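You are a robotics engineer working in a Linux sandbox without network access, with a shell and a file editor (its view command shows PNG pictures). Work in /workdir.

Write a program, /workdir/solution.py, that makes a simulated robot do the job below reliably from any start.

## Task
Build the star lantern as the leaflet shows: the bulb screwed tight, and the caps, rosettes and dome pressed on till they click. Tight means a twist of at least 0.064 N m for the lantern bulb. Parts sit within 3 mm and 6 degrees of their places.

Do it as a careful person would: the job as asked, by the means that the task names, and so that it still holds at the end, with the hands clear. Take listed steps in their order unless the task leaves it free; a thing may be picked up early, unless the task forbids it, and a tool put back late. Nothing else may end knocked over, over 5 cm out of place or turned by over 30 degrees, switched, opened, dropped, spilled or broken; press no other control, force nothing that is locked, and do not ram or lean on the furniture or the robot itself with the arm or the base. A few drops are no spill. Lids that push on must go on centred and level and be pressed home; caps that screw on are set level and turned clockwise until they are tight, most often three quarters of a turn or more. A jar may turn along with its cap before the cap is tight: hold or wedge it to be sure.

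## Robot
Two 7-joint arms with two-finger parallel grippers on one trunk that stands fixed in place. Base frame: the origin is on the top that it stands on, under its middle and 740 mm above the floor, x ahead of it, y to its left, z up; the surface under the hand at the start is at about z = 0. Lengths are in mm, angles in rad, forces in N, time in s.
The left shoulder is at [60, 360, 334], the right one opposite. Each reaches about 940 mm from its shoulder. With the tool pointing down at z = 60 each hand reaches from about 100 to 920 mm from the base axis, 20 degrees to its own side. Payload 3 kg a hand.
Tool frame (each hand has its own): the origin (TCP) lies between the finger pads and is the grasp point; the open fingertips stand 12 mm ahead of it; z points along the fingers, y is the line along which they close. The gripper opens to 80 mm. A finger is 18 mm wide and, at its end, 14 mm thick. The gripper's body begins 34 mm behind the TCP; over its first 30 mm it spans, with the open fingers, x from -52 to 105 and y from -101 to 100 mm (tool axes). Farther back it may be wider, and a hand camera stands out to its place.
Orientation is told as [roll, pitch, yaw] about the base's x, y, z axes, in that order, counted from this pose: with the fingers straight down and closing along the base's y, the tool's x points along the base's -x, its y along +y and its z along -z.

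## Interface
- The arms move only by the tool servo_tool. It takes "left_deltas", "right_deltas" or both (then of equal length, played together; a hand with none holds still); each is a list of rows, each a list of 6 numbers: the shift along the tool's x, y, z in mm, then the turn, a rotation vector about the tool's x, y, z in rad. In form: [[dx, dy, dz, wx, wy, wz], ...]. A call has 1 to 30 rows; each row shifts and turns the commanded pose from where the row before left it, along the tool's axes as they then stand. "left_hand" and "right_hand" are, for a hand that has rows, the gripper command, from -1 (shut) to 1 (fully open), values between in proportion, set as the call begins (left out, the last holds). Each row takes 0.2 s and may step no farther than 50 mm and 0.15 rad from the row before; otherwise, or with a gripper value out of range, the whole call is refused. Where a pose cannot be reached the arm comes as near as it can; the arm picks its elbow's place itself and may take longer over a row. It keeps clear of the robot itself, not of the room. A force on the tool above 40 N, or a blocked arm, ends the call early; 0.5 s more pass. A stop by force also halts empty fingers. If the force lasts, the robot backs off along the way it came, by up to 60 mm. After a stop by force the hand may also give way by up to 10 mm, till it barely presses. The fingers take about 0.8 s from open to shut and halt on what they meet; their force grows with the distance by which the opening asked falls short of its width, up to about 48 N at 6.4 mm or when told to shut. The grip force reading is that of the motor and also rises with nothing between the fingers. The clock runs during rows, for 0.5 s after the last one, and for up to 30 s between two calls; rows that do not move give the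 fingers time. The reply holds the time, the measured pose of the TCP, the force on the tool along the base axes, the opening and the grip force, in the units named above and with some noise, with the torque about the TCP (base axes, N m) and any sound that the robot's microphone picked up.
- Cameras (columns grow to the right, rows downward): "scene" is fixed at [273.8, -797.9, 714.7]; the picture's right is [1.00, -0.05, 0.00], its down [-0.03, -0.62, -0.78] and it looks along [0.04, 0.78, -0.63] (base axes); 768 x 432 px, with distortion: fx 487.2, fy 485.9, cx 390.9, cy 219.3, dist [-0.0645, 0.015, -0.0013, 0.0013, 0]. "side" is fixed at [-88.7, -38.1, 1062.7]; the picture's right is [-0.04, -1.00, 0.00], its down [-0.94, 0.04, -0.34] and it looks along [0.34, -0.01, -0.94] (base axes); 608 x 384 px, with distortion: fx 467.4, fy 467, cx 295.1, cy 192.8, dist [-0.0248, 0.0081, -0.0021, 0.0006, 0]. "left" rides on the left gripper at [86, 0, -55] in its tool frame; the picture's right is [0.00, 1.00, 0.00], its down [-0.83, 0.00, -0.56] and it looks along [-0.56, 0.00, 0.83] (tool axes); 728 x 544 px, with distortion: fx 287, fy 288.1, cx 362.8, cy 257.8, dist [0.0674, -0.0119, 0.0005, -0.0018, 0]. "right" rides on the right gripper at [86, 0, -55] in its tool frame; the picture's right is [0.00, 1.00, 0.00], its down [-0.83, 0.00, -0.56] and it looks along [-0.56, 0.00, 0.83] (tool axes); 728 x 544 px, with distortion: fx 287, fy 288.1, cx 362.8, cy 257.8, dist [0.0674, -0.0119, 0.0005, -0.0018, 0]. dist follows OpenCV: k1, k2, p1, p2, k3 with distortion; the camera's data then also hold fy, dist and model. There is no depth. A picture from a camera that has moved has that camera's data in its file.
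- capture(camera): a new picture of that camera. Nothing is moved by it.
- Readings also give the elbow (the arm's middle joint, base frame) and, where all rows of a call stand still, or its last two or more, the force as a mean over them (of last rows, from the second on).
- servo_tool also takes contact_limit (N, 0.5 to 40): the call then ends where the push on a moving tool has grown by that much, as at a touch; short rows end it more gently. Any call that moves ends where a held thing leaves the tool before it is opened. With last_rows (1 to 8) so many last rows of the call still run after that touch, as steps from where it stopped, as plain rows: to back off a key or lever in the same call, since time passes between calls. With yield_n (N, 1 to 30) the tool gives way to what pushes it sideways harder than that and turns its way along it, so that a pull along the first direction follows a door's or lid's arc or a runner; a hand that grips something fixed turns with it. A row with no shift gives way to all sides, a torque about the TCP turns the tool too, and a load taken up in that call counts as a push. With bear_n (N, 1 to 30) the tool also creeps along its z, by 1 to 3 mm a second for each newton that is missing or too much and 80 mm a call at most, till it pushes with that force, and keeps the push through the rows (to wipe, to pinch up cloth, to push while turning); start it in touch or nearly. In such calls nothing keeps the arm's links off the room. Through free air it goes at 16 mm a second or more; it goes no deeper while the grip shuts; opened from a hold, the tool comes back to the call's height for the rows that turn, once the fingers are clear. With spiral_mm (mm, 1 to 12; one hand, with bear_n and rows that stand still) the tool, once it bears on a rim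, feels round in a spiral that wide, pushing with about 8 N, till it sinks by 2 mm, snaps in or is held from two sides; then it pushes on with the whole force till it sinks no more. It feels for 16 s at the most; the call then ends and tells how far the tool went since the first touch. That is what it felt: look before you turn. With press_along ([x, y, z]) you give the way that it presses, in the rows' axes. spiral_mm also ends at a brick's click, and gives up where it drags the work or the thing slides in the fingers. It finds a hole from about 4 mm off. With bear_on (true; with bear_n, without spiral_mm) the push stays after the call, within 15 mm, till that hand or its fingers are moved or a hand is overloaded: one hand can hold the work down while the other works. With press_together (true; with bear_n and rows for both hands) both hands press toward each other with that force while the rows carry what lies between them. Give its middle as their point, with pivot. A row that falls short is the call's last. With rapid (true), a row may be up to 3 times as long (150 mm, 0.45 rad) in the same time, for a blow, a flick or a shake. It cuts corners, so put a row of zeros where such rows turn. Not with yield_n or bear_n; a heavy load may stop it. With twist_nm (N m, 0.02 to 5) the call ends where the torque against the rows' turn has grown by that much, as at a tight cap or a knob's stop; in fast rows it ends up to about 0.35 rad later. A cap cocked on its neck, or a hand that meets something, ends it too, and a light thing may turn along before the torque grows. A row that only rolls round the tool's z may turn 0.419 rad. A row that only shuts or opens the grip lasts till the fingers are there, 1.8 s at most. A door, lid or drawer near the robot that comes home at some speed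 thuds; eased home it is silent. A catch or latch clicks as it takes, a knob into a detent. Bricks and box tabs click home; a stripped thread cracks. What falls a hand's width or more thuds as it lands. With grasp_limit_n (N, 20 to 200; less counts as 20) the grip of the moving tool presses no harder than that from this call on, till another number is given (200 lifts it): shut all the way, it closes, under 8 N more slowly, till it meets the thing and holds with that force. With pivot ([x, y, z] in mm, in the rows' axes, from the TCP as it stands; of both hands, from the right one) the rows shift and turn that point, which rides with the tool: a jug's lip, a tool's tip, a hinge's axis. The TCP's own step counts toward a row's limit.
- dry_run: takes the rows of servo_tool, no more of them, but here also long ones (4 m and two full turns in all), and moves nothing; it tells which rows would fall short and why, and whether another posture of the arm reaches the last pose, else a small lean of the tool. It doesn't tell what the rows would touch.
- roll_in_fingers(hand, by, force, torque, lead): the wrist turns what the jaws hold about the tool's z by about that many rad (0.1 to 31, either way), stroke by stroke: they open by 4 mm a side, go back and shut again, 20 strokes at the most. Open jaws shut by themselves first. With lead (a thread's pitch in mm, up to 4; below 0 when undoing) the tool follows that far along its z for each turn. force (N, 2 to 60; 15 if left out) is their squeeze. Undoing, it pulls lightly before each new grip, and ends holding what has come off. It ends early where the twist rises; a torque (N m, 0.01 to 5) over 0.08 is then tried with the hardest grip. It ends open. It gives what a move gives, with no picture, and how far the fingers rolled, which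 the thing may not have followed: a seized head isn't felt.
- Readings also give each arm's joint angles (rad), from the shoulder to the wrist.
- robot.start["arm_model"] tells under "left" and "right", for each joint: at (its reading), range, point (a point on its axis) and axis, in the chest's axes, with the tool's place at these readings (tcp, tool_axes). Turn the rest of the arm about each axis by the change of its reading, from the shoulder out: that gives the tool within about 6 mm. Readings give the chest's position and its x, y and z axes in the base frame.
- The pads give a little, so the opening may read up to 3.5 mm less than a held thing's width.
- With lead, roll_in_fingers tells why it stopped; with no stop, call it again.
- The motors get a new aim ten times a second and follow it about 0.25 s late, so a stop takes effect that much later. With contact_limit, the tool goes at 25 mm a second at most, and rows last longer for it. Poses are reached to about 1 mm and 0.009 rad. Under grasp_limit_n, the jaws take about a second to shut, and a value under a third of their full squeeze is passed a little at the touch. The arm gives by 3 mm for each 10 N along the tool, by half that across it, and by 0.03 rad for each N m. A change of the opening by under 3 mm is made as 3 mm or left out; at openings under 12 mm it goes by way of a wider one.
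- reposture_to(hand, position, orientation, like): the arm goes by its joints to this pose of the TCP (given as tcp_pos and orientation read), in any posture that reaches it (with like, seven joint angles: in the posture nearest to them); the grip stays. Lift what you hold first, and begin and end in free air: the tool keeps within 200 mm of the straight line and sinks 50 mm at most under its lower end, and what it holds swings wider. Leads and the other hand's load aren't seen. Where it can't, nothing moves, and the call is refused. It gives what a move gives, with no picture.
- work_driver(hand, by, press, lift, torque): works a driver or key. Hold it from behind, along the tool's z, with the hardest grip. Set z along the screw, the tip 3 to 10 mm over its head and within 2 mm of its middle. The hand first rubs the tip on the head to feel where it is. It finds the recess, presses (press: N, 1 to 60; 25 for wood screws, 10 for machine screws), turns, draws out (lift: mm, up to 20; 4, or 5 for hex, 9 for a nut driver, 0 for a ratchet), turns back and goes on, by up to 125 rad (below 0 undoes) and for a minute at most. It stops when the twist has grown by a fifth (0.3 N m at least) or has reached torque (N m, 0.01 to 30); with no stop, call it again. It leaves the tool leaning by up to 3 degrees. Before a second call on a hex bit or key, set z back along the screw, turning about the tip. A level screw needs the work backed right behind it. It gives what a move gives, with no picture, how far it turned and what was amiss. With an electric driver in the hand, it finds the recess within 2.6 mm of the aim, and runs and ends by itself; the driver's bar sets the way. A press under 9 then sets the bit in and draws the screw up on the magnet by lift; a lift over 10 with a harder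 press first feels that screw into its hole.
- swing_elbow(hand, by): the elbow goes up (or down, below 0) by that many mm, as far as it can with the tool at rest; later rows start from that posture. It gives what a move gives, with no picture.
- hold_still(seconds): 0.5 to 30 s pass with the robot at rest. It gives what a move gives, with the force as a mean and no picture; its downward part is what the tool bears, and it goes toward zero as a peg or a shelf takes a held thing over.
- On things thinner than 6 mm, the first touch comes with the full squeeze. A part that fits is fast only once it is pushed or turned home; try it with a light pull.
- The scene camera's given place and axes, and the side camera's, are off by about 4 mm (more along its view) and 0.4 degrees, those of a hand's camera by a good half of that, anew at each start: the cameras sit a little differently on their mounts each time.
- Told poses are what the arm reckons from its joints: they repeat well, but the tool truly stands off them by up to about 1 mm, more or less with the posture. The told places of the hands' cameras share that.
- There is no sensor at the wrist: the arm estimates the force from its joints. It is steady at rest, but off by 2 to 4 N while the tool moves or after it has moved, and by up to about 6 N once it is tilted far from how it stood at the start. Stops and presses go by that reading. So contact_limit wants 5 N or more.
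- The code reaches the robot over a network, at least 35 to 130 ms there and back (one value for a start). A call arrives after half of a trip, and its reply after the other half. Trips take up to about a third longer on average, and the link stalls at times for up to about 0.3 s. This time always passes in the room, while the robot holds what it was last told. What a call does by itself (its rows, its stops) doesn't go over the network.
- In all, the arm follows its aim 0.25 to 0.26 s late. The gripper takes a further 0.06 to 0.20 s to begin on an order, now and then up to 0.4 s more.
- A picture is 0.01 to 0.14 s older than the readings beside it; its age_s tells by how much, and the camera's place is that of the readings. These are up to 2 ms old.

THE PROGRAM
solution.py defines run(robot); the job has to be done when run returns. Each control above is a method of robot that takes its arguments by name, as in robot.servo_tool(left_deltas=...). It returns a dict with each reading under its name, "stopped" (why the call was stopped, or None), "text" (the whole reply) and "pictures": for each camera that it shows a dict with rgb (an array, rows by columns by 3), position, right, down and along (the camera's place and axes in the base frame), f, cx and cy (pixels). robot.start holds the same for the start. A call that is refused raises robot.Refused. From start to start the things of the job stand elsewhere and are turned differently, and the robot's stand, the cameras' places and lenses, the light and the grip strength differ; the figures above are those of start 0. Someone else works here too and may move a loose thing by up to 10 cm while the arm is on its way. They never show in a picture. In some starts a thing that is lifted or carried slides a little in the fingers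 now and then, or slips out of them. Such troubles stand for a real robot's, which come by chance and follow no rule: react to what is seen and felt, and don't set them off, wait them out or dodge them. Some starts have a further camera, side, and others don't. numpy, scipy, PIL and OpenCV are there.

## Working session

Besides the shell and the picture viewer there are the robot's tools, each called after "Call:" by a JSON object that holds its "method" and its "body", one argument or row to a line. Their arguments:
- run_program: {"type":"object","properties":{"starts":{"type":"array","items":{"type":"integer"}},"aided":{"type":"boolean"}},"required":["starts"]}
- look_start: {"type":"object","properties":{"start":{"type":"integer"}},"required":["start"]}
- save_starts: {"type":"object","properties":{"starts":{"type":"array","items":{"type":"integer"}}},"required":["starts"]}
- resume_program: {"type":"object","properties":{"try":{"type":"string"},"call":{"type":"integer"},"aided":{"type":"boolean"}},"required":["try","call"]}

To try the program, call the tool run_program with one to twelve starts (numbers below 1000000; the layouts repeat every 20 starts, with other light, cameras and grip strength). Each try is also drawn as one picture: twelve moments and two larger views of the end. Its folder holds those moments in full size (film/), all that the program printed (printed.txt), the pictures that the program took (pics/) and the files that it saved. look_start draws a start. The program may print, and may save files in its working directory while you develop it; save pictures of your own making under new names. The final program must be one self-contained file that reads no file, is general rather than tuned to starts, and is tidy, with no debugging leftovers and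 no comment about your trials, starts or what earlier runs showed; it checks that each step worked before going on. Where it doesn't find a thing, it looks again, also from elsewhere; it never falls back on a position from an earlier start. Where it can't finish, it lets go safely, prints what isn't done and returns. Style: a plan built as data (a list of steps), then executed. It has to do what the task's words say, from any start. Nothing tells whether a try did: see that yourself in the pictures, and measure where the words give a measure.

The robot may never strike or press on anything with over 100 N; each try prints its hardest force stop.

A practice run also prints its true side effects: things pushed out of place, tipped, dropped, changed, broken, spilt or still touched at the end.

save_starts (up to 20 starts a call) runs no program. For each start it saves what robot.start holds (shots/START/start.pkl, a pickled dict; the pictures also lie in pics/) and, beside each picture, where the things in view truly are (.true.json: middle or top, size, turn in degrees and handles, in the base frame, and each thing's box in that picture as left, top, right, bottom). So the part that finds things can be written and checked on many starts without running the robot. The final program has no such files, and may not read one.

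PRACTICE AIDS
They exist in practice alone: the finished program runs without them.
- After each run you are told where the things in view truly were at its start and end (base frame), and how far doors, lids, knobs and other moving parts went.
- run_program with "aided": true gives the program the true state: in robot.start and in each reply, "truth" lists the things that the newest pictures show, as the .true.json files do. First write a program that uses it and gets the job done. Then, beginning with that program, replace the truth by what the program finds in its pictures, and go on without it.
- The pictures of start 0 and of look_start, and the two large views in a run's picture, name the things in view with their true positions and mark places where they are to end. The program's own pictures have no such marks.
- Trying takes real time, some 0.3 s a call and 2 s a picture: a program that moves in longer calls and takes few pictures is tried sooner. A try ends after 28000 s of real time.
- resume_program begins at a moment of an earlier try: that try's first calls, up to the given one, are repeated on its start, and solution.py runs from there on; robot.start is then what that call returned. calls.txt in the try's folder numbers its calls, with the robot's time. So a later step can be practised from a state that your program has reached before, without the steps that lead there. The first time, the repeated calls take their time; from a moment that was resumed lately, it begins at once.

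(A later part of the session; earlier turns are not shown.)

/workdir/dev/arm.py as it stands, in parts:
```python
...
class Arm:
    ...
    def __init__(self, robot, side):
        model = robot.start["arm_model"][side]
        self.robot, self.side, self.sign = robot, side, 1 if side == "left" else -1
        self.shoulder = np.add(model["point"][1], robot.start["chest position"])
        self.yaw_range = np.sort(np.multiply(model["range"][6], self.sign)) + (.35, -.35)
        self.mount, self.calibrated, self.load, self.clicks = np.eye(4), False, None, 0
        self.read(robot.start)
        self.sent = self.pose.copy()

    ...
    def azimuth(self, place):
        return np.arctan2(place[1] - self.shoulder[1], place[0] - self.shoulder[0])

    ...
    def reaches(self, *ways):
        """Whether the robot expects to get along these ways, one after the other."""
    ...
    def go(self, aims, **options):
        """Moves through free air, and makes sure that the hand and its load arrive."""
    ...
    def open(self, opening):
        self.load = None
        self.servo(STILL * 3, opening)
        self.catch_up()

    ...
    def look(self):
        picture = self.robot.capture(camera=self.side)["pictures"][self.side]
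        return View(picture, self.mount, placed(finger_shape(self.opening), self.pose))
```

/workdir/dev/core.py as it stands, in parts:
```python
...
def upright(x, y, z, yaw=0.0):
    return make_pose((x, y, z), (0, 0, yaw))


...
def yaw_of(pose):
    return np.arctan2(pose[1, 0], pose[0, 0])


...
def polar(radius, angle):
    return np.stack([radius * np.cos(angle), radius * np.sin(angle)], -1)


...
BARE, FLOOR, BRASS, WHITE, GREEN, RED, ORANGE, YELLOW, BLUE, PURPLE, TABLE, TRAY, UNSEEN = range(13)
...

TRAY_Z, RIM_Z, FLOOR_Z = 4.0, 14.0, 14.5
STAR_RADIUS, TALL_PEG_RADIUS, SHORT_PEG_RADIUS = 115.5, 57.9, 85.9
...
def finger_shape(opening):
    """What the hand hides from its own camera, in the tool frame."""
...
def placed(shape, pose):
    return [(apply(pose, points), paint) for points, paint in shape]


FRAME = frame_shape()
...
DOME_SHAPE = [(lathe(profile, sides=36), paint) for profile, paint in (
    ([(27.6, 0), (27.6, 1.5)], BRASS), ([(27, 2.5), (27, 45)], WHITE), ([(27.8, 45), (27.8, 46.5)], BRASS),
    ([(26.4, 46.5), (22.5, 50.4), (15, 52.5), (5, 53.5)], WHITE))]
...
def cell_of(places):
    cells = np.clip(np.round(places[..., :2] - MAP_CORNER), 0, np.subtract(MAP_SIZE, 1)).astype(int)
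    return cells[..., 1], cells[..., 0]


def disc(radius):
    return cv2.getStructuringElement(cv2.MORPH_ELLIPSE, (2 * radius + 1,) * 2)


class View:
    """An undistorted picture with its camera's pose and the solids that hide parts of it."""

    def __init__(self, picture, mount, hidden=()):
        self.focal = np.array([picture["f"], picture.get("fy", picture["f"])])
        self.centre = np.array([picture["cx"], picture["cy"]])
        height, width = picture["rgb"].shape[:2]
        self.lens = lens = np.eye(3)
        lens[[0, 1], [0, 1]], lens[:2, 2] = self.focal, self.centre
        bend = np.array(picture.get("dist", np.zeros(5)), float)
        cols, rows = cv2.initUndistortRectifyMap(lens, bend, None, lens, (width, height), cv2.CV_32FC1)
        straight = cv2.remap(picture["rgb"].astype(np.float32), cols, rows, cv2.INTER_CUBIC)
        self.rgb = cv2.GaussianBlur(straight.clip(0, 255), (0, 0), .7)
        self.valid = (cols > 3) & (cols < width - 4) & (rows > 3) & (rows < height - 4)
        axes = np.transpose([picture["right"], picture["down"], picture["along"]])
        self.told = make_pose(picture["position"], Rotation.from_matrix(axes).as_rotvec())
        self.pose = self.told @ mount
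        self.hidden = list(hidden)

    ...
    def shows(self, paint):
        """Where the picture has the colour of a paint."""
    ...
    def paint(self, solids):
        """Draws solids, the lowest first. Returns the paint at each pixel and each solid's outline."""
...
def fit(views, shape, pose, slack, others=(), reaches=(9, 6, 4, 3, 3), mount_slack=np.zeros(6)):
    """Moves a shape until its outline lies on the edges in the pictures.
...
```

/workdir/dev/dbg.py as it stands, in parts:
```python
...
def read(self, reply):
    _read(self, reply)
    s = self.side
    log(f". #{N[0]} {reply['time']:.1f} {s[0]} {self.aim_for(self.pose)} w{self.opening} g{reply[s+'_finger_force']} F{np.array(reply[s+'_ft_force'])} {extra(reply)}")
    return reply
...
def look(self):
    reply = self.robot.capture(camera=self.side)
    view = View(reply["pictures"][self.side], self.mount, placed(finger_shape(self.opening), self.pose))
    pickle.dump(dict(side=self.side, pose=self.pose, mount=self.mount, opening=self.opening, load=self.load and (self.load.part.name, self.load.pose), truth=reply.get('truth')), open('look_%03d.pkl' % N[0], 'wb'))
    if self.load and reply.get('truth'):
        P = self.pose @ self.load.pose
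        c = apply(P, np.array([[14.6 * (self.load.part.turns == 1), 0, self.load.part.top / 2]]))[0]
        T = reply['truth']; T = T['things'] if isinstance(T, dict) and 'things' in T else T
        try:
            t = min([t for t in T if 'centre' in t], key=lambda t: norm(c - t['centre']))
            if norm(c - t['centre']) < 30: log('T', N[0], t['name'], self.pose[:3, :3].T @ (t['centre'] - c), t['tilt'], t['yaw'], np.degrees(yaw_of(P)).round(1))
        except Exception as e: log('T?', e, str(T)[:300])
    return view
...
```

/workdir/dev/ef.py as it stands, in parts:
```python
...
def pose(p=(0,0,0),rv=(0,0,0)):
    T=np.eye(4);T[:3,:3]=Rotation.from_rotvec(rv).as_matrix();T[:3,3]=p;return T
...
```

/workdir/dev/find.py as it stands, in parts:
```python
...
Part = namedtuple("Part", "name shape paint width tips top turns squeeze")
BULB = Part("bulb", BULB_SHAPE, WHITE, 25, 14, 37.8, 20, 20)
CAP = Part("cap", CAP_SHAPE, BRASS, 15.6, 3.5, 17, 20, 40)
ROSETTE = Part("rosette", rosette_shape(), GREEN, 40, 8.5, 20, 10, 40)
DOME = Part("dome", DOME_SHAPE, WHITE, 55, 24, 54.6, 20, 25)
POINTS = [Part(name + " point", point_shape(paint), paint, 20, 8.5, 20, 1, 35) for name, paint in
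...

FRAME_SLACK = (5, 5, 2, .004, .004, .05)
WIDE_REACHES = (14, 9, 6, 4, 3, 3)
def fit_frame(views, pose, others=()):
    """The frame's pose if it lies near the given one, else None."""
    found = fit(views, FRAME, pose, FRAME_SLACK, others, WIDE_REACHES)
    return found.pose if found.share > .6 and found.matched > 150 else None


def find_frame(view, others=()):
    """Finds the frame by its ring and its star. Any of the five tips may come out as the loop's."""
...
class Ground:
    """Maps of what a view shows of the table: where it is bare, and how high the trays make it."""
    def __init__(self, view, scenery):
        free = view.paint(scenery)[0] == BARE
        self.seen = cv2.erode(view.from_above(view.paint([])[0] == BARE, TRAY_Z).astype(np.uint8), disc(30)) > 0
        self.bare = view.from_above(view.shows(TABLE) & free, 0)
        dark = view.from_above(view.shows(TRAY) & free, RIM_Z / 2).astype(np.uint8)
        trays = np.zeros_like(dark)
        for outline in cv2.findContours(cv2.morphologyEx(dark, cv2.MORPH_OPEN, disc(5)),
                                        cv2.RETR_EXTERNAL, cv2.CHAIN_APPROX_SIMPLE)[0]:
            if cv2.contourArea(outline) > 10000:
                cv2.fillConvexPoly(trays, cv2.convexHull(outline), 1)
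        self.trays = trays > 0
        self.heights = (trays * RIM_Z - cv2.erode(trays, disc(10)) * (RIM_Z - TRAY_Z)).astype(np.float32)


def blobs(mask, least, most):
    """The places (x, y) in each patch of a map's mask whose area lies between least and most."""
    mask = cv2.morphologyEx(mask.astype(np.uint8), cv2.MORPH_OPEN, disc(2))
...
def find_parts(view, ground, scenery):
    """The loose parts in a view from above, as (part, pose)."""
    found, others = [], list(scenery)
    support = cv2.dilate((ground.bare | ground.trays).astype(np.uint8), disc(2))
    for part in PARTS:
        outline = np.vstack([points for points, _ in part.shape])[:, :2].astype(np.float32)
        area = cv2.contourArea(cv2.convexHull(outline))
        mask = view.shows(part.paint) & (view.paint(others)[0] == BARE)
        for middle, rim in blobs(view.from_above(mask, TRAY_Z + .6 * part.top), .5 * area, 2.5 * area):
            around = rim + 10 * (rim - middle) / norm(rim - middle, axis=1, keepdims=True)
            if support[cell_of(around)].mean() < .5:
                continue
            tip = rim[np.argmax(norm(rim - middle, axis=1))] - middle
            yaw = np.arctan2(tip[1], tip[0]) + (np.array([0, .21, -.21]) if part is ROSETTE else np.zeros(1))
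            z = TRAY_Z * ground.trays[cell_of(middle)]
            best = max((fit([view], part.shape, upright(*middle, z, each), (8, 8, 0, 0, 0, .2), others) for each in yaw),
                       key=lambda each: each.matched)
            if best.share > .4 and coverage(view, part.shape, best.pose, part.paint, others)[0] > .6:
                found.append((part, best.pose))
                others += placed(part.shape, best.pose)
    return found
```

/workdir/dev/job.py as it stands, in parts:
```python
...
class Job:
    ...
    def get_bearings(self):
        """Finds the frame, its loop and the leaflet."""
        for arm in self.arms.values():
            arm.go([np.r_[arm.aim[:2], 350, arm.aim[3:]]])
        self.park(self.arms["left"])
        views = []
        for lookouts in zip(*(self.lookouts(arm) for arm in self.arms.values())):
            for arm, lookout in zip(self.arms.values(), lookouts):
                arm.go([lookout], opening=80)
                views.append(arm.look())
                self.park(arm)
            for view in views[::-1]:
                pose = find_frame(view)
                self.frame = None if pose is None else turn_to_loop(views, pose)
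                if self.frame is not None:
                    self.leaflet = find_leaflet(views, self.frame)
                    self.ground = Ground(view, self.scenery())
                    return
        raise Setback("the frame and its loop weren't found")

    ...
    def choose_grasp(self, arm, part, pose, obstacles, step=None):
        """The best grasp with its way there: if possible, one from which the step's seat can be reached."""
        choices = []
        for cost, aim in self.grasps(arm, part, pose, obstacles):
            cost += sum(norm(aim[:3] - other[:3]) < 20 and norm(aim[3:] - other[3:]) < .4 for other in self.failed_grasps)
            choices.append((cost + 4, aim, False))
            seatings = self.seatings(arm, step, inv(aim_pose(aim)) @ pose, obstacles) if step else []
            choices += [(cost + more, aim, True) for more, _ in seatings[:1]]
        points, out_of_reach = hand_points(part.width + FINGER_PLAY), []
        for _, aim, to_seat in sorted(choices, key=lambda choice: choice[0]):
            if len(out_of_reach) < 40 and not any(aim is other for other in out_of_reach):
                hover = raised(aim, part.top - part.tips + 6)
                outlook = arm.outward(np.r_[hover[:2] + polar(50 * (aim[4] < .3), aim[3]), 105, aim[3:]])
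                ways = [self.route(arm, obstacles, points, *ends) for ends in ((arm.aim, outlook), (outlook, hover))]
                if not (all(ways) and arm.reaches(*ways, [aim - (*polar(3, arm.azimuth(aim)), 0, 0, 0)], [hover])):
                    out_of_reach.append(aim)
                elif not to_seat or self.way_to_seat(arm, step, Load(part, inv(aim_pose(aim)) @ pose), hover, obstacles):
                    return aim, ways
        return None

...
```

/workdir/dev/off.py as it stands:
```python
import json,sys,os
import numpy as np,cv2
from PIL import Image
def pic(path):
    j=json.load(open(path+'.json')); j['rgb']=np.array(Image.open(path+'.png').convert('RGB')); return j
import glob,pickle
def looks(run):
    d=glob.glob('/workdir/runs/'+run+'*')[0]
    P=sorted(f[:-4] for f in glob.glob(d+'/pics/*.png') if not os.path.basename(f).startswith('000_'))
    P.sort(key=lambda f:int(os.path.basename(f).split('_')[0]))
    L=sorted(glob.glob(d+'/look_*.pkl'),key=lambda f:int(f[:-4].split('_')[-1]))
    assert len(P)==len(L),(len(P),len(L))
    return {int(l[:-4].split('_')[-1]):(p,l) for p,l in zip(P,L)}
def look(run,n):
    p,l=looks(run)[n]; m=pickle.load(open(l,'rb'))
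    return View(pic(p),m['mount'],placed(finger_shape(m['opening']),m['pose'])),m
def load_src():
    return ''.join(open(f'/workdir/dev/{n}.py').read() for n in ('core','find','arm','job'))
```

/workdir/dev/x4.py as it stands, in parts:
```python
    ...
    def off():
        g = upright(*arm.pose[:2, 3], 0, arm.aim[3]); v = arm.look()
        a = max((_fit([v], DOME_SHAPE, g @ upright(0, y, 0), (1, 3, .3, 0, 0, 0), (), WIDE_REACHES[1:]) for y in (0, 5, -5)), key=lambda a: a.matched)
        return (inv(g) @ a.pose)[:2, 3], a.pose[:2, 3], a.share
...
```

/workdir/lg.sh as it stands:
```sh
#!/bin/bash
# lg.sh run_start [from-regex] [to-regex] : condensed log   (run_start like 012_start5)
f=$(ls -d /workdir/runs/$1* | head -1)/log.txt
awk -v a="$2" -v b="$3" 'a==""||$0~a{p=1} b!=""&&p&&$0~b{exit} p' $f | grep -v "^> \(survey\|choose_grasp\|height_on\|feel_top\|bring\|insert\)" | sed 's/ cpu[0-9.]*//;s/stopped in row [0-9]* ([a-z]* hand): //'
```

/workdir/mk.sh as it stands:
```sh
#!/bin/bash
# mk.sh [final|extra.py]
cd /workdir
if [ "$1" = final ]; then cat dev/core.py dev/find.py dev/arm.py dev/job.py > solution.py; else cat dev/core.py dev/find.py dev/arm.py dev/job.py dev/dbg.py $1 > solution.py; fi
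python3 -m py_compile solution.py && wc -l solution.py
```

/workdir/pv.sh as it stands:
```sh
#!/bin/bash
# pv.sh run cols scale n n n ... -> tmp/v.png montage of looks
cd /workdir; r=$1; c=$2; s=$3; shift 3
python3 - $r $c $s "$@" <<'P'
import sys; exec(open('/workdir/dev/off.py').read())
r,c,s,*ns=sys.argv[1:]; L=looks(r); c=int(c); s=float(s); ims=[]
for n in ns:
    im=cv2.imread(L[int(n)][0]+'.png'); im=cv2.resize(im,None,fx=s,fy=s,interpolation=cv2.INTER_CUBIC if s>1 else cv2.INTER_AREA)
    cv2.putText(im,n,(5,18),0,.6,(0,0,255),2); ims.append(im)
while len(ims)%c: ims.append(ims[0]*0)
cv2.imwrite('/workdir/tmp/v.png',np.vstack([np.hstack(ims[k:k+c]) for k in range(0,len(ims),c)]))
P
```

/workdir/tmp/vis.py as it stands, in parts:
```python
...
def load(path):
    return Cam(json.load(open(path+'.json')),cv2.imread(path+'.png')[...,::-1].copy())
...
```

Call:
{"method": "run_program", "body": {
  "starts": [2,5,6]
}}

```text
start 2: the program ran to its end; ended at 750 s after 565 calls; force stops 0; side effects: none; picture: runs/017_start2/film.png
truly, at the start (base frame, mm): lantern frame middle [341.0, 32.0, 22.0], turned -99.0 degrees; red star point middle [389.0, 271.0, 14.0], turned -82.0 degrees; yellow star point middle [219.0, 388.0, 14.0], turned -100.0 degrees; blue star point middle [392.0, 376.0, 14.0], turned -87.0 degrees; orange star point middle [225.0, 278.0, 14.0], turned -78.0 degrees; purple star point middle [305.0, 385.0, 14.0], turned -97.0 degrees; brass cap middle [253.0, -185.0, 13.0], turned -86.0 degrees; brass cap middle [205.0, -223.0, 13.0], turned -86.0 degrees; brass cap middle [255.0, -260.0, 13.0], turned -86.0 degrees; brass cap middle [210.0, -303.0, 13.0], turned -86.0 degrees; brass cap middle [262.0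, -335.0, 13.0], turned -86.0 degrees; green rosette middle [388.0, -180.0, 14.0], turned -86.0 degrees; green rosette middle [394.0, -249.0, 14.0], turned -69.0 degrees; green rosette middle [318.0, -186.0, 14.0], turned -52.0 degrees; green rosette middle [320.0, -256.0, 14.0], turned -35.0 degrees; green rosette middle [327.0, -326.0, 14.0], turned -18.0 degrees
truly, at the end (base frame, mm): lantern frame middle [341.0, 32.0, 22.0], turned -99.0 degrees; red star point middle [389.0, 271.0, 14.0], turned -82.0 degrees; yellow star point middle [219.0, 388.0, 14.0], turned -100.0 degrees; blue star point middle [392.0, 376.0, 14.0], turned -87.0 degrees; orange star point middle [225.0, 278.0, 14.0], turned -78.0 degrees; purple star point middle [305.0, 385.0, 14.0], turned -97.0 degrees; brass cap middle [253.0, -185.0, 13.0], turned -86.0 degrees; brass cap middle [205.0, -223.0, 13.0], turned -86.0 degrees; brass cap middle [255.0, -260.0, 13.0], turned -86.0 degrees; brass cap middle [210.0, -303.0, 13.0], turned -86.0 degrees; brass cap middle [262.0, -335.0, 13.0], turned -86.0 degrees; green rosette middle [388.0, -180.0, 14.0], turned -86.0 degrees; green rosette middle [394.0, -249.0, 14.0], turned -69.0 degrees; green rosette middle [318.0, -186.0, 14.0], turned -52.0 degrees; green rosette middle [320.0, -256.0, 14.0], turned -35.0 degrees; green rosette middle [327.0, -326.0, 14.0], turned -18.0 degrees
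129 [(56, np.float64(48.5)), 'wide']

start 5: the program ran to its end; ended at 808 s after 628 calls; force stops 0; side effects: none; picture: runs/017_start5/film.png
truly, at the start (base frame, mm): lantern frame middle [310.0, -4.0, 22.0], turned -89.0 degrees; red star point middle [384.0, 241.0, 14.0], turned -93.0 degrees; yellow star point middle [239.0, 388.0, 14.0], turned -111.0 degrees; blue star point middle [407.0, 344.0, 14.0], turned -98.0 degrees; orange star point middle [224.0, 278.0, 14.0], turned -89.0 degrees; purple star point middle [322.0, 368.0, 14.0], turned -108.0 degrees; brass cap middle [256.0, -208.0, 13.0], turned -89.0 degrees; brass cap middle [206.0, -244.0, 13.0], turned -89.0 degrees; brass cap middle [254.0, -283.0, 13.0], turned -89.0 degrees; brass cap middle [208.0, -324.0, 13.0], turned -89.0 degrees; brass cap middle [259.0, -358.0, 13.0], turned -89.0 degrees; green rosette middle [391.0, -209.0, 14.0], turned -89.0 degrees; green rosette middle [394.0, -279.0, 14.0], turned -72.0 degrees; green rosette middle [321.0, -212.0, 14.0], turned -55.0 degrees; green rosette middle [320.0, -282.0, 14.0], turned -38.0 degrees; green rosette middle [323.0, -352.0, 14.0], turned -21.0 degrees
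truly, at the end (base frame, mm): lantern frame middle [310.0, -4.0, 22.0], turned -89.0 degrees; red star point middle [384.0, 241.0, 14.0], turned -93.0 degrees; yellow star point middle [239.0, 388.0, 14.0], turned -111.0 degrees; blue star point middle [407.0, 344.0, 14.0], turned -98.0 degrees; orange star point middle [224.0, 278.0, 14.0], turned -89.0 degrees; brass cap middle [256.0, -208.0, 13.0], turned -89.0 degrees; brass cap middle [206.0, -244.0, 13.0], turned -89.0 degrees; brass cap middle [254.0, -283.0, 13.0], turned -89.0 degrees; brass cap middle [208.0, -324.0, 13.0], turned -89.0 degrees; brass cap middle [259.0, -358.0, 13.0], turned -89.0 degrees; green rosette middle [391.0, -209.0, 14.0], turned -89.0 degrees; green rosette middle [394.0, -279.0, 14.0], turned -72.0 degrees; green rosette middle [321.0, -212.0, 14.0], turned -55.0 degrees; green rosette middle [320.0, -282.0, 14.0], turned -38.0 degrees; green rosette middle [323.0, -352.0, 14.0], turned -21.0 degrees; lantern bulb middle [393.0, -347.0, 24.0], turned -89.0 degrees
129 [(1, np.float64(48.3)), 'wide', (2, np.float64(48.2)), 'wide', (26, np.float64(48.6)), 'wide', (40, np.float64(48.5)), 'wide', (58, np.float64(48.5)), 'wide', (64, np.float64(48.5)), 'wide', (72, np.float64(48.5)), 'wide', (76, np.float64(48.7)), 'wide', (109, np.float64(48.6)), 'wide', (115, np.float64(48.5)), 'wide']

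start 6: the program ran to its end; ended at 610 s after 501 calls; force stops 0; side effects: parol dome is still touched; picture: runs/017_start6/film.png
truly, at the start (base frame, mm): lantern frame middle [307.0, -35.0, 22.0], turned -85.0 degrees; red star point middle [395.0, 244.0, 14.0], turned -86.0 degrees; yellow star point middle [232.0, 371.0, 14.0], turned -104.0 degrees; blue star point middle [404.0, 349.0, 14.0], turned -91.0 degrees; orange star point middle [231.0, 261.0, 14.0], turned -82.0 degrees; purple star point middle [317.0, 362.0, 14.0], turned -101.0 degrees; brass cap middle [275.0, -239.0, 13.0], turned -90.0 degrees; brass cap middle [225.0, -274.0, 13.0], turned -90.0 degrees; brass cap middle [273.0, -314.0, 13.0], turned -90.0 degrees; brass cap middle [226.0, -354.0, 13.0], turned -90.0 degrees; brass cap middle [276.0, -389.0, 13.0], turned -90.0 degrees; green rosette middle [410.0, -241.0, 14.0], turned -90.0 degrees; green rosette middle [413.0, -311.0, 14.0], turned -73.0 degrees; green rosette middle [340.0, -243.0, 14.0], turned -56.0 degrees; green rosette middle [339.0, -313.0, 14.0], turned -39.0 degrees; green rosette middle [341.0, -383.0, 14.0], turned -22.0 degrees
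truly, at the end (base frame, mm): lantern frame middle [307.0, -35.0, 22.0], turned -85.0 degrees; red star point middle [395.0, 244.0, 14.0], turned -86.0 degrees; blue star point middle [404.0, 349.0, 14.0], turned -91.0 degrees; purple star point middle [317.0, 362.0, 14.0], turned -101.0 degrees; brass cap middle [275.0, -239.0, 13.0], turned -90.0 degrees; brass cap middle [225.0, -274.0, 13.0], turned -90.0 degrees; brass cap middle [273.0, -314.0, 13.0], turned -90.0 degrees; brass cap middle [226.0, -354.0, 13.0], turned -90.0 degrees; brass cap middle [276.0, -389.0, 13.0], turned -90.0 degrees; green rosette middle [410.0, -241.0, 14.0], turned -90.0 degrees; green rosette middle [413.0, -311.0, 14.0], turned -73.0 degrees; green rosette middle [340.0, -243.0, 14.0], turned -56.0 degrees; green rosette middle [339.0, -313.0, 14.0], turned -39.0 degrees; green rosette middle [341.0, -383.0, 14.0], turned -22.0 degrees; lantern bulb middle [411.0, -379.0, 24.0], turned -90.0 degrees; shell dome middle [533.0, 413.0, 28.0], turned -78.0 degrees
68 [(41, np.float64(36.8)), 'wide', (55, np.float64(37.0)), 'rock y', (58, np.float64(37.1)), 'twist', (62, np.float64(36.9)), 'rock y', (68, np.float64(36.9))]
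```

```bash
cd /workdir; for s in 2 5 6; do grep -c EXP runs/017_start$s/log.txt; grep -A12 STUCK runs/017_start$s/log.txt | grep EXP | head -12; done
```

```text
132
EXP 48.5 54.5 [-0.66 -5.31] 0.48 STUCK
EXP wide [-0.63 -5.08] 0.47
EXP [-0.57 -5.07] 0.49
EXP 44.5 55.2 [0.85 0.45] 0.49 
150
EXP 48.3 55.0 [-0.57 5.01] 0.46 STUCK
EXP wide [-0.4 4.54] 0.48
EXP [-0.29 4.49] 0.49
EXP 48.2 55.2 [-0.01 -4.93] 0.48 STUCK
EXP wide [-0.05 -4.76] 0.48
EXP [0.03 -4.76] 0.51
EXP 49.7 54.7 [-0.93 -0.13] 0.5 
EXP 48.6 55.2 [0.29 3.61] 0.47 STUCK
EXP wide [0.34 3.65] 0.47
EXP [0.4 3.7] 0.43
EXP 51.8 55.2 [1.09 -0.14] 0.51 
EXP 48.5 55.2 [-0.02 4.99] 0.45 STUCK
137
EXP 36.8 54.9 [-1.34 -5.11] 0.41 STUCK
EXP wide [-0.81 -5.3] 0.44
EXP [-1.13 -5.33] 0.47
EXP 36.5 55.2 [-1.34 -0.15] 0.41 
EXP 37.0 54.6 [-0.17 4.84] 0.37 STUCK
EXP wide [0.31 4.91] 0.4
EXP [0.27 8.91] 0.41
EXP hard [-0.14 5.14] 0.4
EXP [0.44 9.03] 0.41
EXP 37.1 54.6 [0.12 5.1] 0.32 STUCK
EXP wide [-0.08 5.09] 0.31
EXP [0.02 9.11] 0.35
```

```bash
cd /workdir; ./lg.sh 012_start2 "carry_out bulb" "> screw" | grep -v "fit_frame" | cut -c1-170 | tail -22 | head -12;  ./lg.sh 012_start2 | grep -B9 "SETBACK pick the right" | cut -c1-330 | tail -7; ./lg.sh 012_start7 | grep -B4 -A3 "passed its limit" | cut -c1-150;  ./lg.sh 012_start5 | grep  "^?" | cut -c1-250 | head -1; for s in 2 5 6 7; do ./lg.sh 012_start$s | grep "feel_top\|set_down" | tr '\n' ' '; echo; done
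```

```text
. #26 40.1 r [419.9 -279.7 299.9 0. 0.6] w79.9 g0.0 F[2.6 -1.9 -0.9] 
. #27 42.1 r [419.7 -279.7 360.1 0. 0.6] w79.9 g0.0 F[2.4 -0.6 1.4] 
. #28 43.8 r [420.4 -280. 300.4 0. 0.6] w79.9 g0.1 F[3.1 -2.1 0.3] 
< survey True ros(388,-179) ros(318,-185) ros(394,-249) ros(320,-256) ros(326,-325) cap(253,-185) cap(205,-223) cap(254,-260) cap(210,-303) cap(262,-334)
. #30 47.2 r [399.6 -60.3 300.7 0. 0.6] w79.9 g0.1 F[2.1 -1.8 -0.6] 
< survey True dom(304,274) red(388,287) blu(392,391) ora(221,294) ros(388,-180) ros(318,-186) ros(394,-249) ros(321,-256) ros(327,-325) bul(397,-317) cap(253,-184) cap(20
< choose_grasp [396.66 -316.89 30. 0.15 -0.]
> pick bulb
. #34 52.4 r [445.8 -309.8 105. 0.14 -0.] w35.5 g0.0 F[0.3 -1.1 1.3] 
~ #35 look_again [396.17 -317.15 4.48 0. 0. 98.39] d[-0.19 0.52 0.48 0. 0. 0.] n49 s1.00
. #36 54.6 r [395.6 -316.8 60.2 0.15 -0.] w35.5 g0.0 F[2. -1.1 0.4] 
~ #37 look_again [396.25 -317.16 4.03 0. 0. 98.39] d[-0.02 -0.08 -0.45 0. 0. 0.] n103 s0.98
< choose_grasp [261.76 -334.52 22. 0.05 0.38]
> pick cap
. #279 505.4 r [296.1 -330.4 105.5 0.05 0.39] w26.9 g0.0 F[0.9 -1. 0.2] 
~ #280 look_again [262.32 -334.38 3.97 0. -0. -158.86] d[-0.57 0.07 -0.03 0. 0. -0.] n20 s0.95
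. #281 507.8 r [264.4 -334.7 41.2 0.05 0.39] w26.9 g0.0 F[1.7 -2.7 1.5] 
. #282 508.6 r [264.4 -334.7 41.3 0.05 0.39] w26.9 g0.1 F[1.8 -2.8 1.5] right hand out of reach, approached as far as the arm can: row 1 (row 1: joint 4 at its end (1 is at the shoulder); short by 4.0 mm and 0.0 rad)
! SETBACK pick the right hand didn't get where it was sent
< feel_top 1.7
. #326 572.6 r [259.5 -58.7 64.7 0.92 0.] w0.2 g0.1 F[-0.7 -2.6 11.9] 
. #327 573.7 r [259.6 -58.6 64.6 0.92 0.] w0.2 g0.1 F[-1.8 -3.4 16.1] 
. #328 574.7 r [259.5 -58.7 64.5 0.92 -0.] w0.2 g0.1 F[-1.5 -2.4 19.9] 
. #329 575.7 r [259.6 -58.4 63.7 0.92 0.] w0.2 g0.1 F[-1. 0.2 0.8] heard: snap | the force on the tool passed its limit at 40 N (the readings are from
. #330 576.8 r [259.7 -58.5 79.1 0.92 0.] w0.2 g0.1 F[0.2 0.9 1.8] 
> carry_out cap 5
. #331 580.1 r [419.6 -280.4 300.1 0.01 0.6] w79.9 g0.0 F[-0.4 1.4 1.6] 
? dry right hand would fall short: row 9 (row 9: the arm would meet the robot's body; short by 17.0 mm and 0.0 rad; another posture of the arm rea
< feel_top -0.2 > set_down > set_down < feel_top 1.0 > set_down > set_down 
< feel_top 0.1 > set_down > set_down < feel_top 1.3 > set_down > set_down 
< feel_top 0.1 > set_down > set_down < feel_top 1.0 > set_down > set_down > set_down > set_down > set_down 
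< feel_top 0.1 > set_down > set_down < feel_top 1.7 > set_down > set_down > set_down > set_down 
```

```bash
cd /workdir && ./lg.sh 012_start5 | grep -B16 -A5 "feel_top 1.3" | grep -v fit_frame | cut -c1-110; ./lg.sh 012_start2 "carry_out bulb" "#26" | grep "survey\|choose\|^?" | cut -c1-200; ./pv.sh 012_start2 2 1 25 29
```

```text
T 235 brass cap [0.53 0.64 -0.18] 0 -67.0 0.9
< height_on_seat [-0.1 -0.22 0.85 -0.13 -0.22 0.16]
. #236 450.3 r [359.9 -4.8 52. 0.96 0.21] w15.0 g39.8 F[0.6 -2.4 3.4] 
. #237 451.3 r [360.3 -4.5 52. 0.96 0.21] w15.0 g40.2 F[-0.3 -4.1 9.2] 
. #238 452.3 r [360.3 -4.6 51.9 0.96 0.21] w15.0 g39.6 F[-0.3 -3.4 11.8] 
. #239 453.3 r [360.6 -4.6 51.7 0.96 0.21] w15.0 g40.5 F[-1.5 -4.8 17.5] 
. #240 454.3 r [360.7 -4.5 51. 0.96 0.21] w15.0 g39.5 F[-1.7 -5.2 18.6] 
. #241 455.3 r [360.7 -4.2 49.5 0.96 0.21] w15.0 g39.7 F[-1.4 -4.7 19.] 
. #242 456.3 r [361. -3.7 47.9 0.96 0.21] w15.0 g40.3 F[-0.7 -5. 17.8] 
. #243 457.3 r [360.4 -4.6 47.9 0.96 0.21] w15.0 g39.7 F[2.4 0.5 0.6] 
. #244 458.8 r [359.6 -5.2 47.6 0.96 0.21] w26.9 g0.0 F[0.6 -1.3 0.7] 
. #245 460.2 r [359.6 -5.5 69. 0.96 0.21] w26.9 g0.0 F[1.4 -1.7 -0.9] 
. #246 461.6 r [360.1 -5.2 79.8 0.96 0.] w26.9 g0.1 F[0.2 -1.4 0.3] 
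. #247 464.2 r [360.2 -5.2 79.7 0.96 0.] w0.0 g0.0 F[0.2 -1.5 0.3] 
. #248 467.2 r [360.5 -4.5 65. 0.96 0.] w0.0 g0.1 F[0.2 -0.8 0.5] TOUCH
< feel_top 1.3
. #249 468.2 r [360.3 -4.7 64.7 0.96 -0.] w0.0 g0.0 F[-0.1 -1.4 6.4] 
. #250 469.3 r [360.6 -4.4 64.6 0.96 -0.] w0.0 g0.1 F[-0.6 -2.4 9.4] 
. #251 470.3 r [360.6 -4.5 64.6 0.96 -0.] w0.0 g0.0 F[-0.4 -2.1 12.2] 
. #252 471.3 r [360.4 -3.9 64.6 0.96 -0.] w0.0 g0.0 F[0.1 -3.9 17.7] 
. #253 472.3 r [360.9 -3.6 64.2 0.96 -0.] w0.0 g0.1 F[-0.5 -3. 19.3] 
< survey True ros(386,-181) ros(316,-188) ros(392,-251) ros(319,-258) ros(325,-328) bul(75,-577) cap(252,-187) cap(204,-226) cap(253,-262) cap(209,-305) cap(261,-337)
< survey True ros(388,-179) ros(318,-185) ros(394,-249) ros(320,-256) ros(326,-325) bul(76,-574) cap(253,-185) cap(205,-223) cap(254,-260) cap(210,-303) cap(262,-334)
< choose_grasp None
< choose_grasp None
< choose_grasp None
< choose_grasp None
< choose_grasp None
```

View /workdir/tmp/v.png

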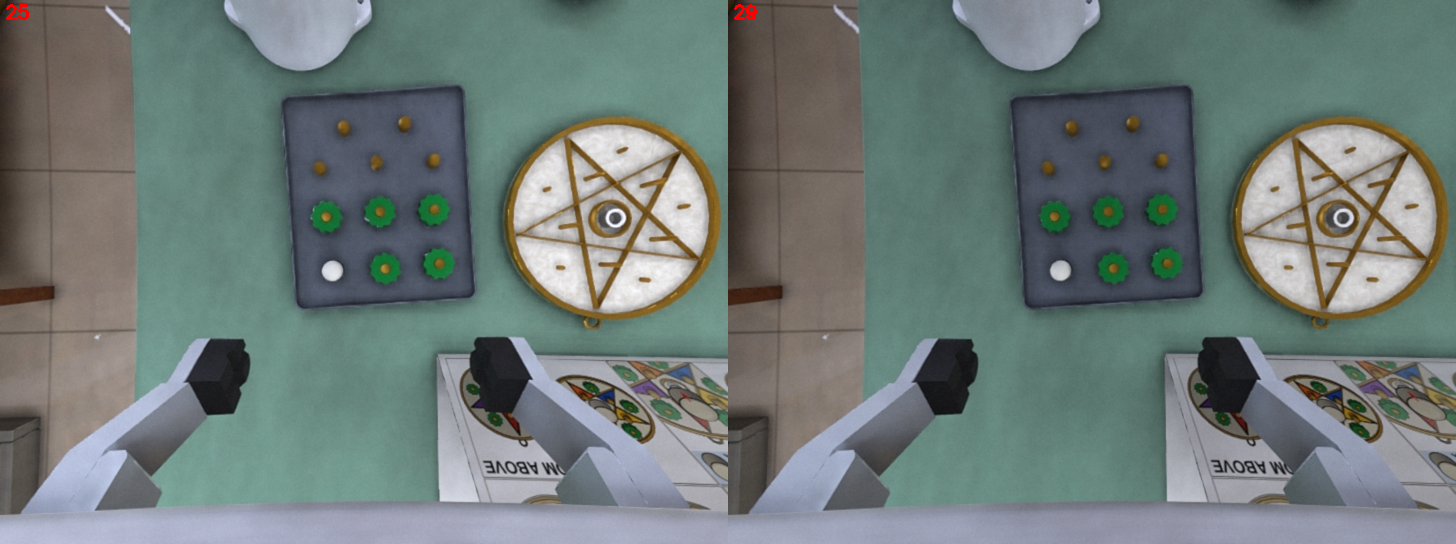

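```bash
cd /workdir && cat > tmp/t6.py <<'E'
exec(open('/workdir/dev/off.py').read()); exec(load_src())
np.set_printoptions(precision=2,suppress=True,linewidth=200)
rows=[]
for k in range(20):
    T=json.load(open(f'shots/{k}/pics/000_scene.true.json')); T=T['things'] if 'things' in T else T
    for c in ('left','right'):
        t=json.load(open(f'shots/{k}/pics/000_{c}.true.json')); t=t['things'] if 'things' in t else t
        f=[x for x in t if x['name']=='lantern frame']
        if not f: continue
        f=f[0]; yaw=np.radians(f['yaw']+90); F=upright(*(f['centre'][:2]-polar(8.5,yaw)),0,yaw)
        v=View(pic(f'shots/{k}/pics/000_{c}'),np.eye(4),placed(finger_shape(80),np.eye(4))[:0])
        fl=cv2.erode((v.paint(placed(FRAME,F))[0]==FLOOR).astype(np.uint8),disc(2))>0
        if fl.sum()<200: continue
        a=np.median(v.rgb[v.shows(TABLE)],0); b=np.median(v.rgb[fl],0)
        rows.append([k,c=='left',a[0]/a[1],a[2]/a[1],a[1],b[0]/b[1],b[2]/b[1],b[1]])
R=np.array(rows); R=np.c_[R,R[:,5]/R[:,2],R[:,6]/R[:,3]]
print(len(R)); print(R.mean(0)[2:]); print(R.std(0)[2:]); print(R.min(0)[2:]); print(R.max(0)[2:])
for r in ('012_start2','012_start5','012_start6','012_start7'):
    L=looks(r)
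    for n in list(L)[:2]:
        v,m=look(r,n); a=np.median(v.rgb[v.shows(TABLE)],0); print(r,m['side'],a/a[1],a[1])
E
python3 tmp/t6.py
```

```text
17
[  0.77   0.84 147.93   1.03   0.9  203.04   1.33   1.08]
[ 0.02  0.02 13.52  0.03  0.02 32.3   0.02  0.01]
[  0.71   0.81 122.87   0.96   0.84 119.27   1.3    1.03]
[  0.81   0.88 180.98   1.12   0.94 249.02   1.38   1.09]
012_start2 right [0.76 1.   0.93] 144.31857
012_start2 left [0.76 1.   0.85] 124.67506
012_start5 right [0.75 1.   0.85] 121.8194
012_start5 left [0.75 1.   0.86] 157.09592
012_start6 right [0.78 1.   0.85] 146.27261
012_start6 left [0.78 1.   0.85] 185.44565
012_start7 right [0.78 1.   0.84] 133.57204
012_start7 left [0.79 1.   0.81] 134.01642
```

```bash
cd /workdir && cat > dev/ed.py <<'E'
def sub(f,a,b):
    f='/workdir/dev/'+f+'.py'
    s=open(f).read(); assert s.count(a)==1,(f,a,s.count(a)); open(f,'w').write(s.replace(a,b))
def between(f,a,b,new):
    f='/workdir/dev/'+f+'.py'
    s=open(f).read(); assert s.count(a)==1,(f,a,s.count(a)); i=s.index(a); j=s.index(b,i+1) if b else len(s); open(f,'w').write(s[:i]+new+s[j:])
E
python3 - <<'E'
exec(open('/workdir/dev/ed.py').read())
sub('core','def __init__(self, picture, mount, hidden=()):','def __init__(self, picture, mount, hidden=(), gains=(1, 1, 1)):')
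sub('core','cv2.remap(picture["rgb"].astype(np.float32), cols','cv2.remap(picture["rgb"] * np.float32(gains), cols')
sub('core','''TRAY_Z, RIM_Z, FLOOR_Z =''','''TABLE_TINT = np.array([.77, 1, .84])

TRAY_Z, RIM_Z, FLOOR_Z =''')
sub('arm','''        self.mount, self.calibrated, self.load, self.clicks = np.eye(4), False, None, 0
''','''        self.mount, self.gains, self.calibrated = np.eye(4), np.ones(3), False
        self.load, self.clicks = None, 0
''')
sub('arm','''        return View(picture, self.mount, placed(finger_shape(self.opening), self.pose))
''','''        return View(picture, self.mount, placed(finger_shape(self.opening), self.pose), self.gains)

    def balance_colours(self):
        """Takes the camera's colour cast out by the table's colour."""
        view = self.look()
        table = view.rgb[view.shows(TABLE)]
        if len(table) > 10000:
            tint = np.median(table, 0)
            self.gains *= TABLE_TINT * tint[1] / tint
''')
sub('job','''                arm.go([lookout], opening=80)
''','''                arm.go([lookout], opening=80)
                arm.balance_colours()
''')
sub('dbg','placed(finger_shape(self.opening), self.pose))\n    pickle.dump(dict(','placed(finger_shape(self.opening), self.pose), self.gains)\n    pickle.dump(dict(gains=self.gains, ')
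sub('off',"placed(finger_shape(m['opening']),m['pose'])),m","placed(finger_shape(m['opening']),m['pose']),m.get('gains',(1,1,1))),m")
sub('find','DOME = Part("dome", DOME_SHAPE, WHITE, 55, 24, 54.6, 20, 25)','DOME = Part("dome", DOME_SHAPE, WHITE, 55, 32.3, 54.6, 20, 30)')
sub('find','BRASS, 15.6, 3.5, 17, 20, 40)','BRASS, 15.6, 3.5, 17, 20, 50)')
sub('find','''    found = fit(views, FRAME, pose, FRAME_SLACK, others, WIDE_REACHES)
''','''    found = fit(views, FRAME, upright(*pose[:2, 3], 0, yaw_of(pose)), FRAME_SLACK, others, WIDE_REACHES)
''')
sub('find','FRAME_SLACK = (5, 5, 2, .004, .004, .05)','FRAME_SLACK = (5, 5, 1, .003, .003, .05)')
sub('find','''        self.trays = trays > 0
''','''        self.trays = trays > 0
        self.table = np.zeros_like(trays)
        patches = cv2.morphologyEx(self.bare.astype(np.uint8), cv2.MORPH_OPEN, disc(10))
        if patches.any():
            cv2.fillConvexPoly(self.table, cv2.convexHull(cv2.findNonZero(patches)), 1)
''')
sub('find','''            if support[cell_of(around)].mean() < .5:''','''            if support[cell_of(around)].mean() < .5 or not ground.table[cell_of(rim)].all():''')
sub('job','''                if not (all(ways) and arm.reaches(*ways, [aim - (*polar(3, arm.azimuth(aim)), 0, 0, 0)], [hover])):''',
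'''                inward = np.r_[polar(-5, arm.azimuth(aim)), 0, 0, 0]
                if not (all(ways) and arm.reaches(*ways, [hover + inward], [aim + inward])):''')
E
./mk.sh; cat > tmp/t7.py <<'E'
exec(open('/workdir/dev/off.py').read()); exec(load_src())
p,l=looks('012_start2')[25]; m=pickle.load(open(l,'rb')); H=placed(finger_shape(80),m['pose'])
v=View(pic(p),m['mount'],H); t=np.median(v.rgb[v.shows(TABLE)],0); v=View(pic(p),m['mount'],H,TABLE_TINT*t[1]/t)
F=find_frame(v); sc=placed(FRAME,F); g=Ground(v,sc)
print([(a.name,b[:2,3].round()) for a,b in find_parts(v,g,sc)])
E
python3 tmp/t7.py
```

```text
1214 solution.py
[('rosette', array([ 388., -179.])), ('rosette', array([ 318., -185.])), ('rosette', array([ 394., -249.])), ('rosette', array([ 320., -255.])), ('rosette', array([ 326., -326.])), ('bulb', array([ 396., -317.])), ('cap', array([ 253., -185.])), ('cap', array([ 205., -223.])), ('cap', array([ 254., -260.])), ('cap', array([ 210., -303.])), ('cap', array([ 262., -335.]))]
```

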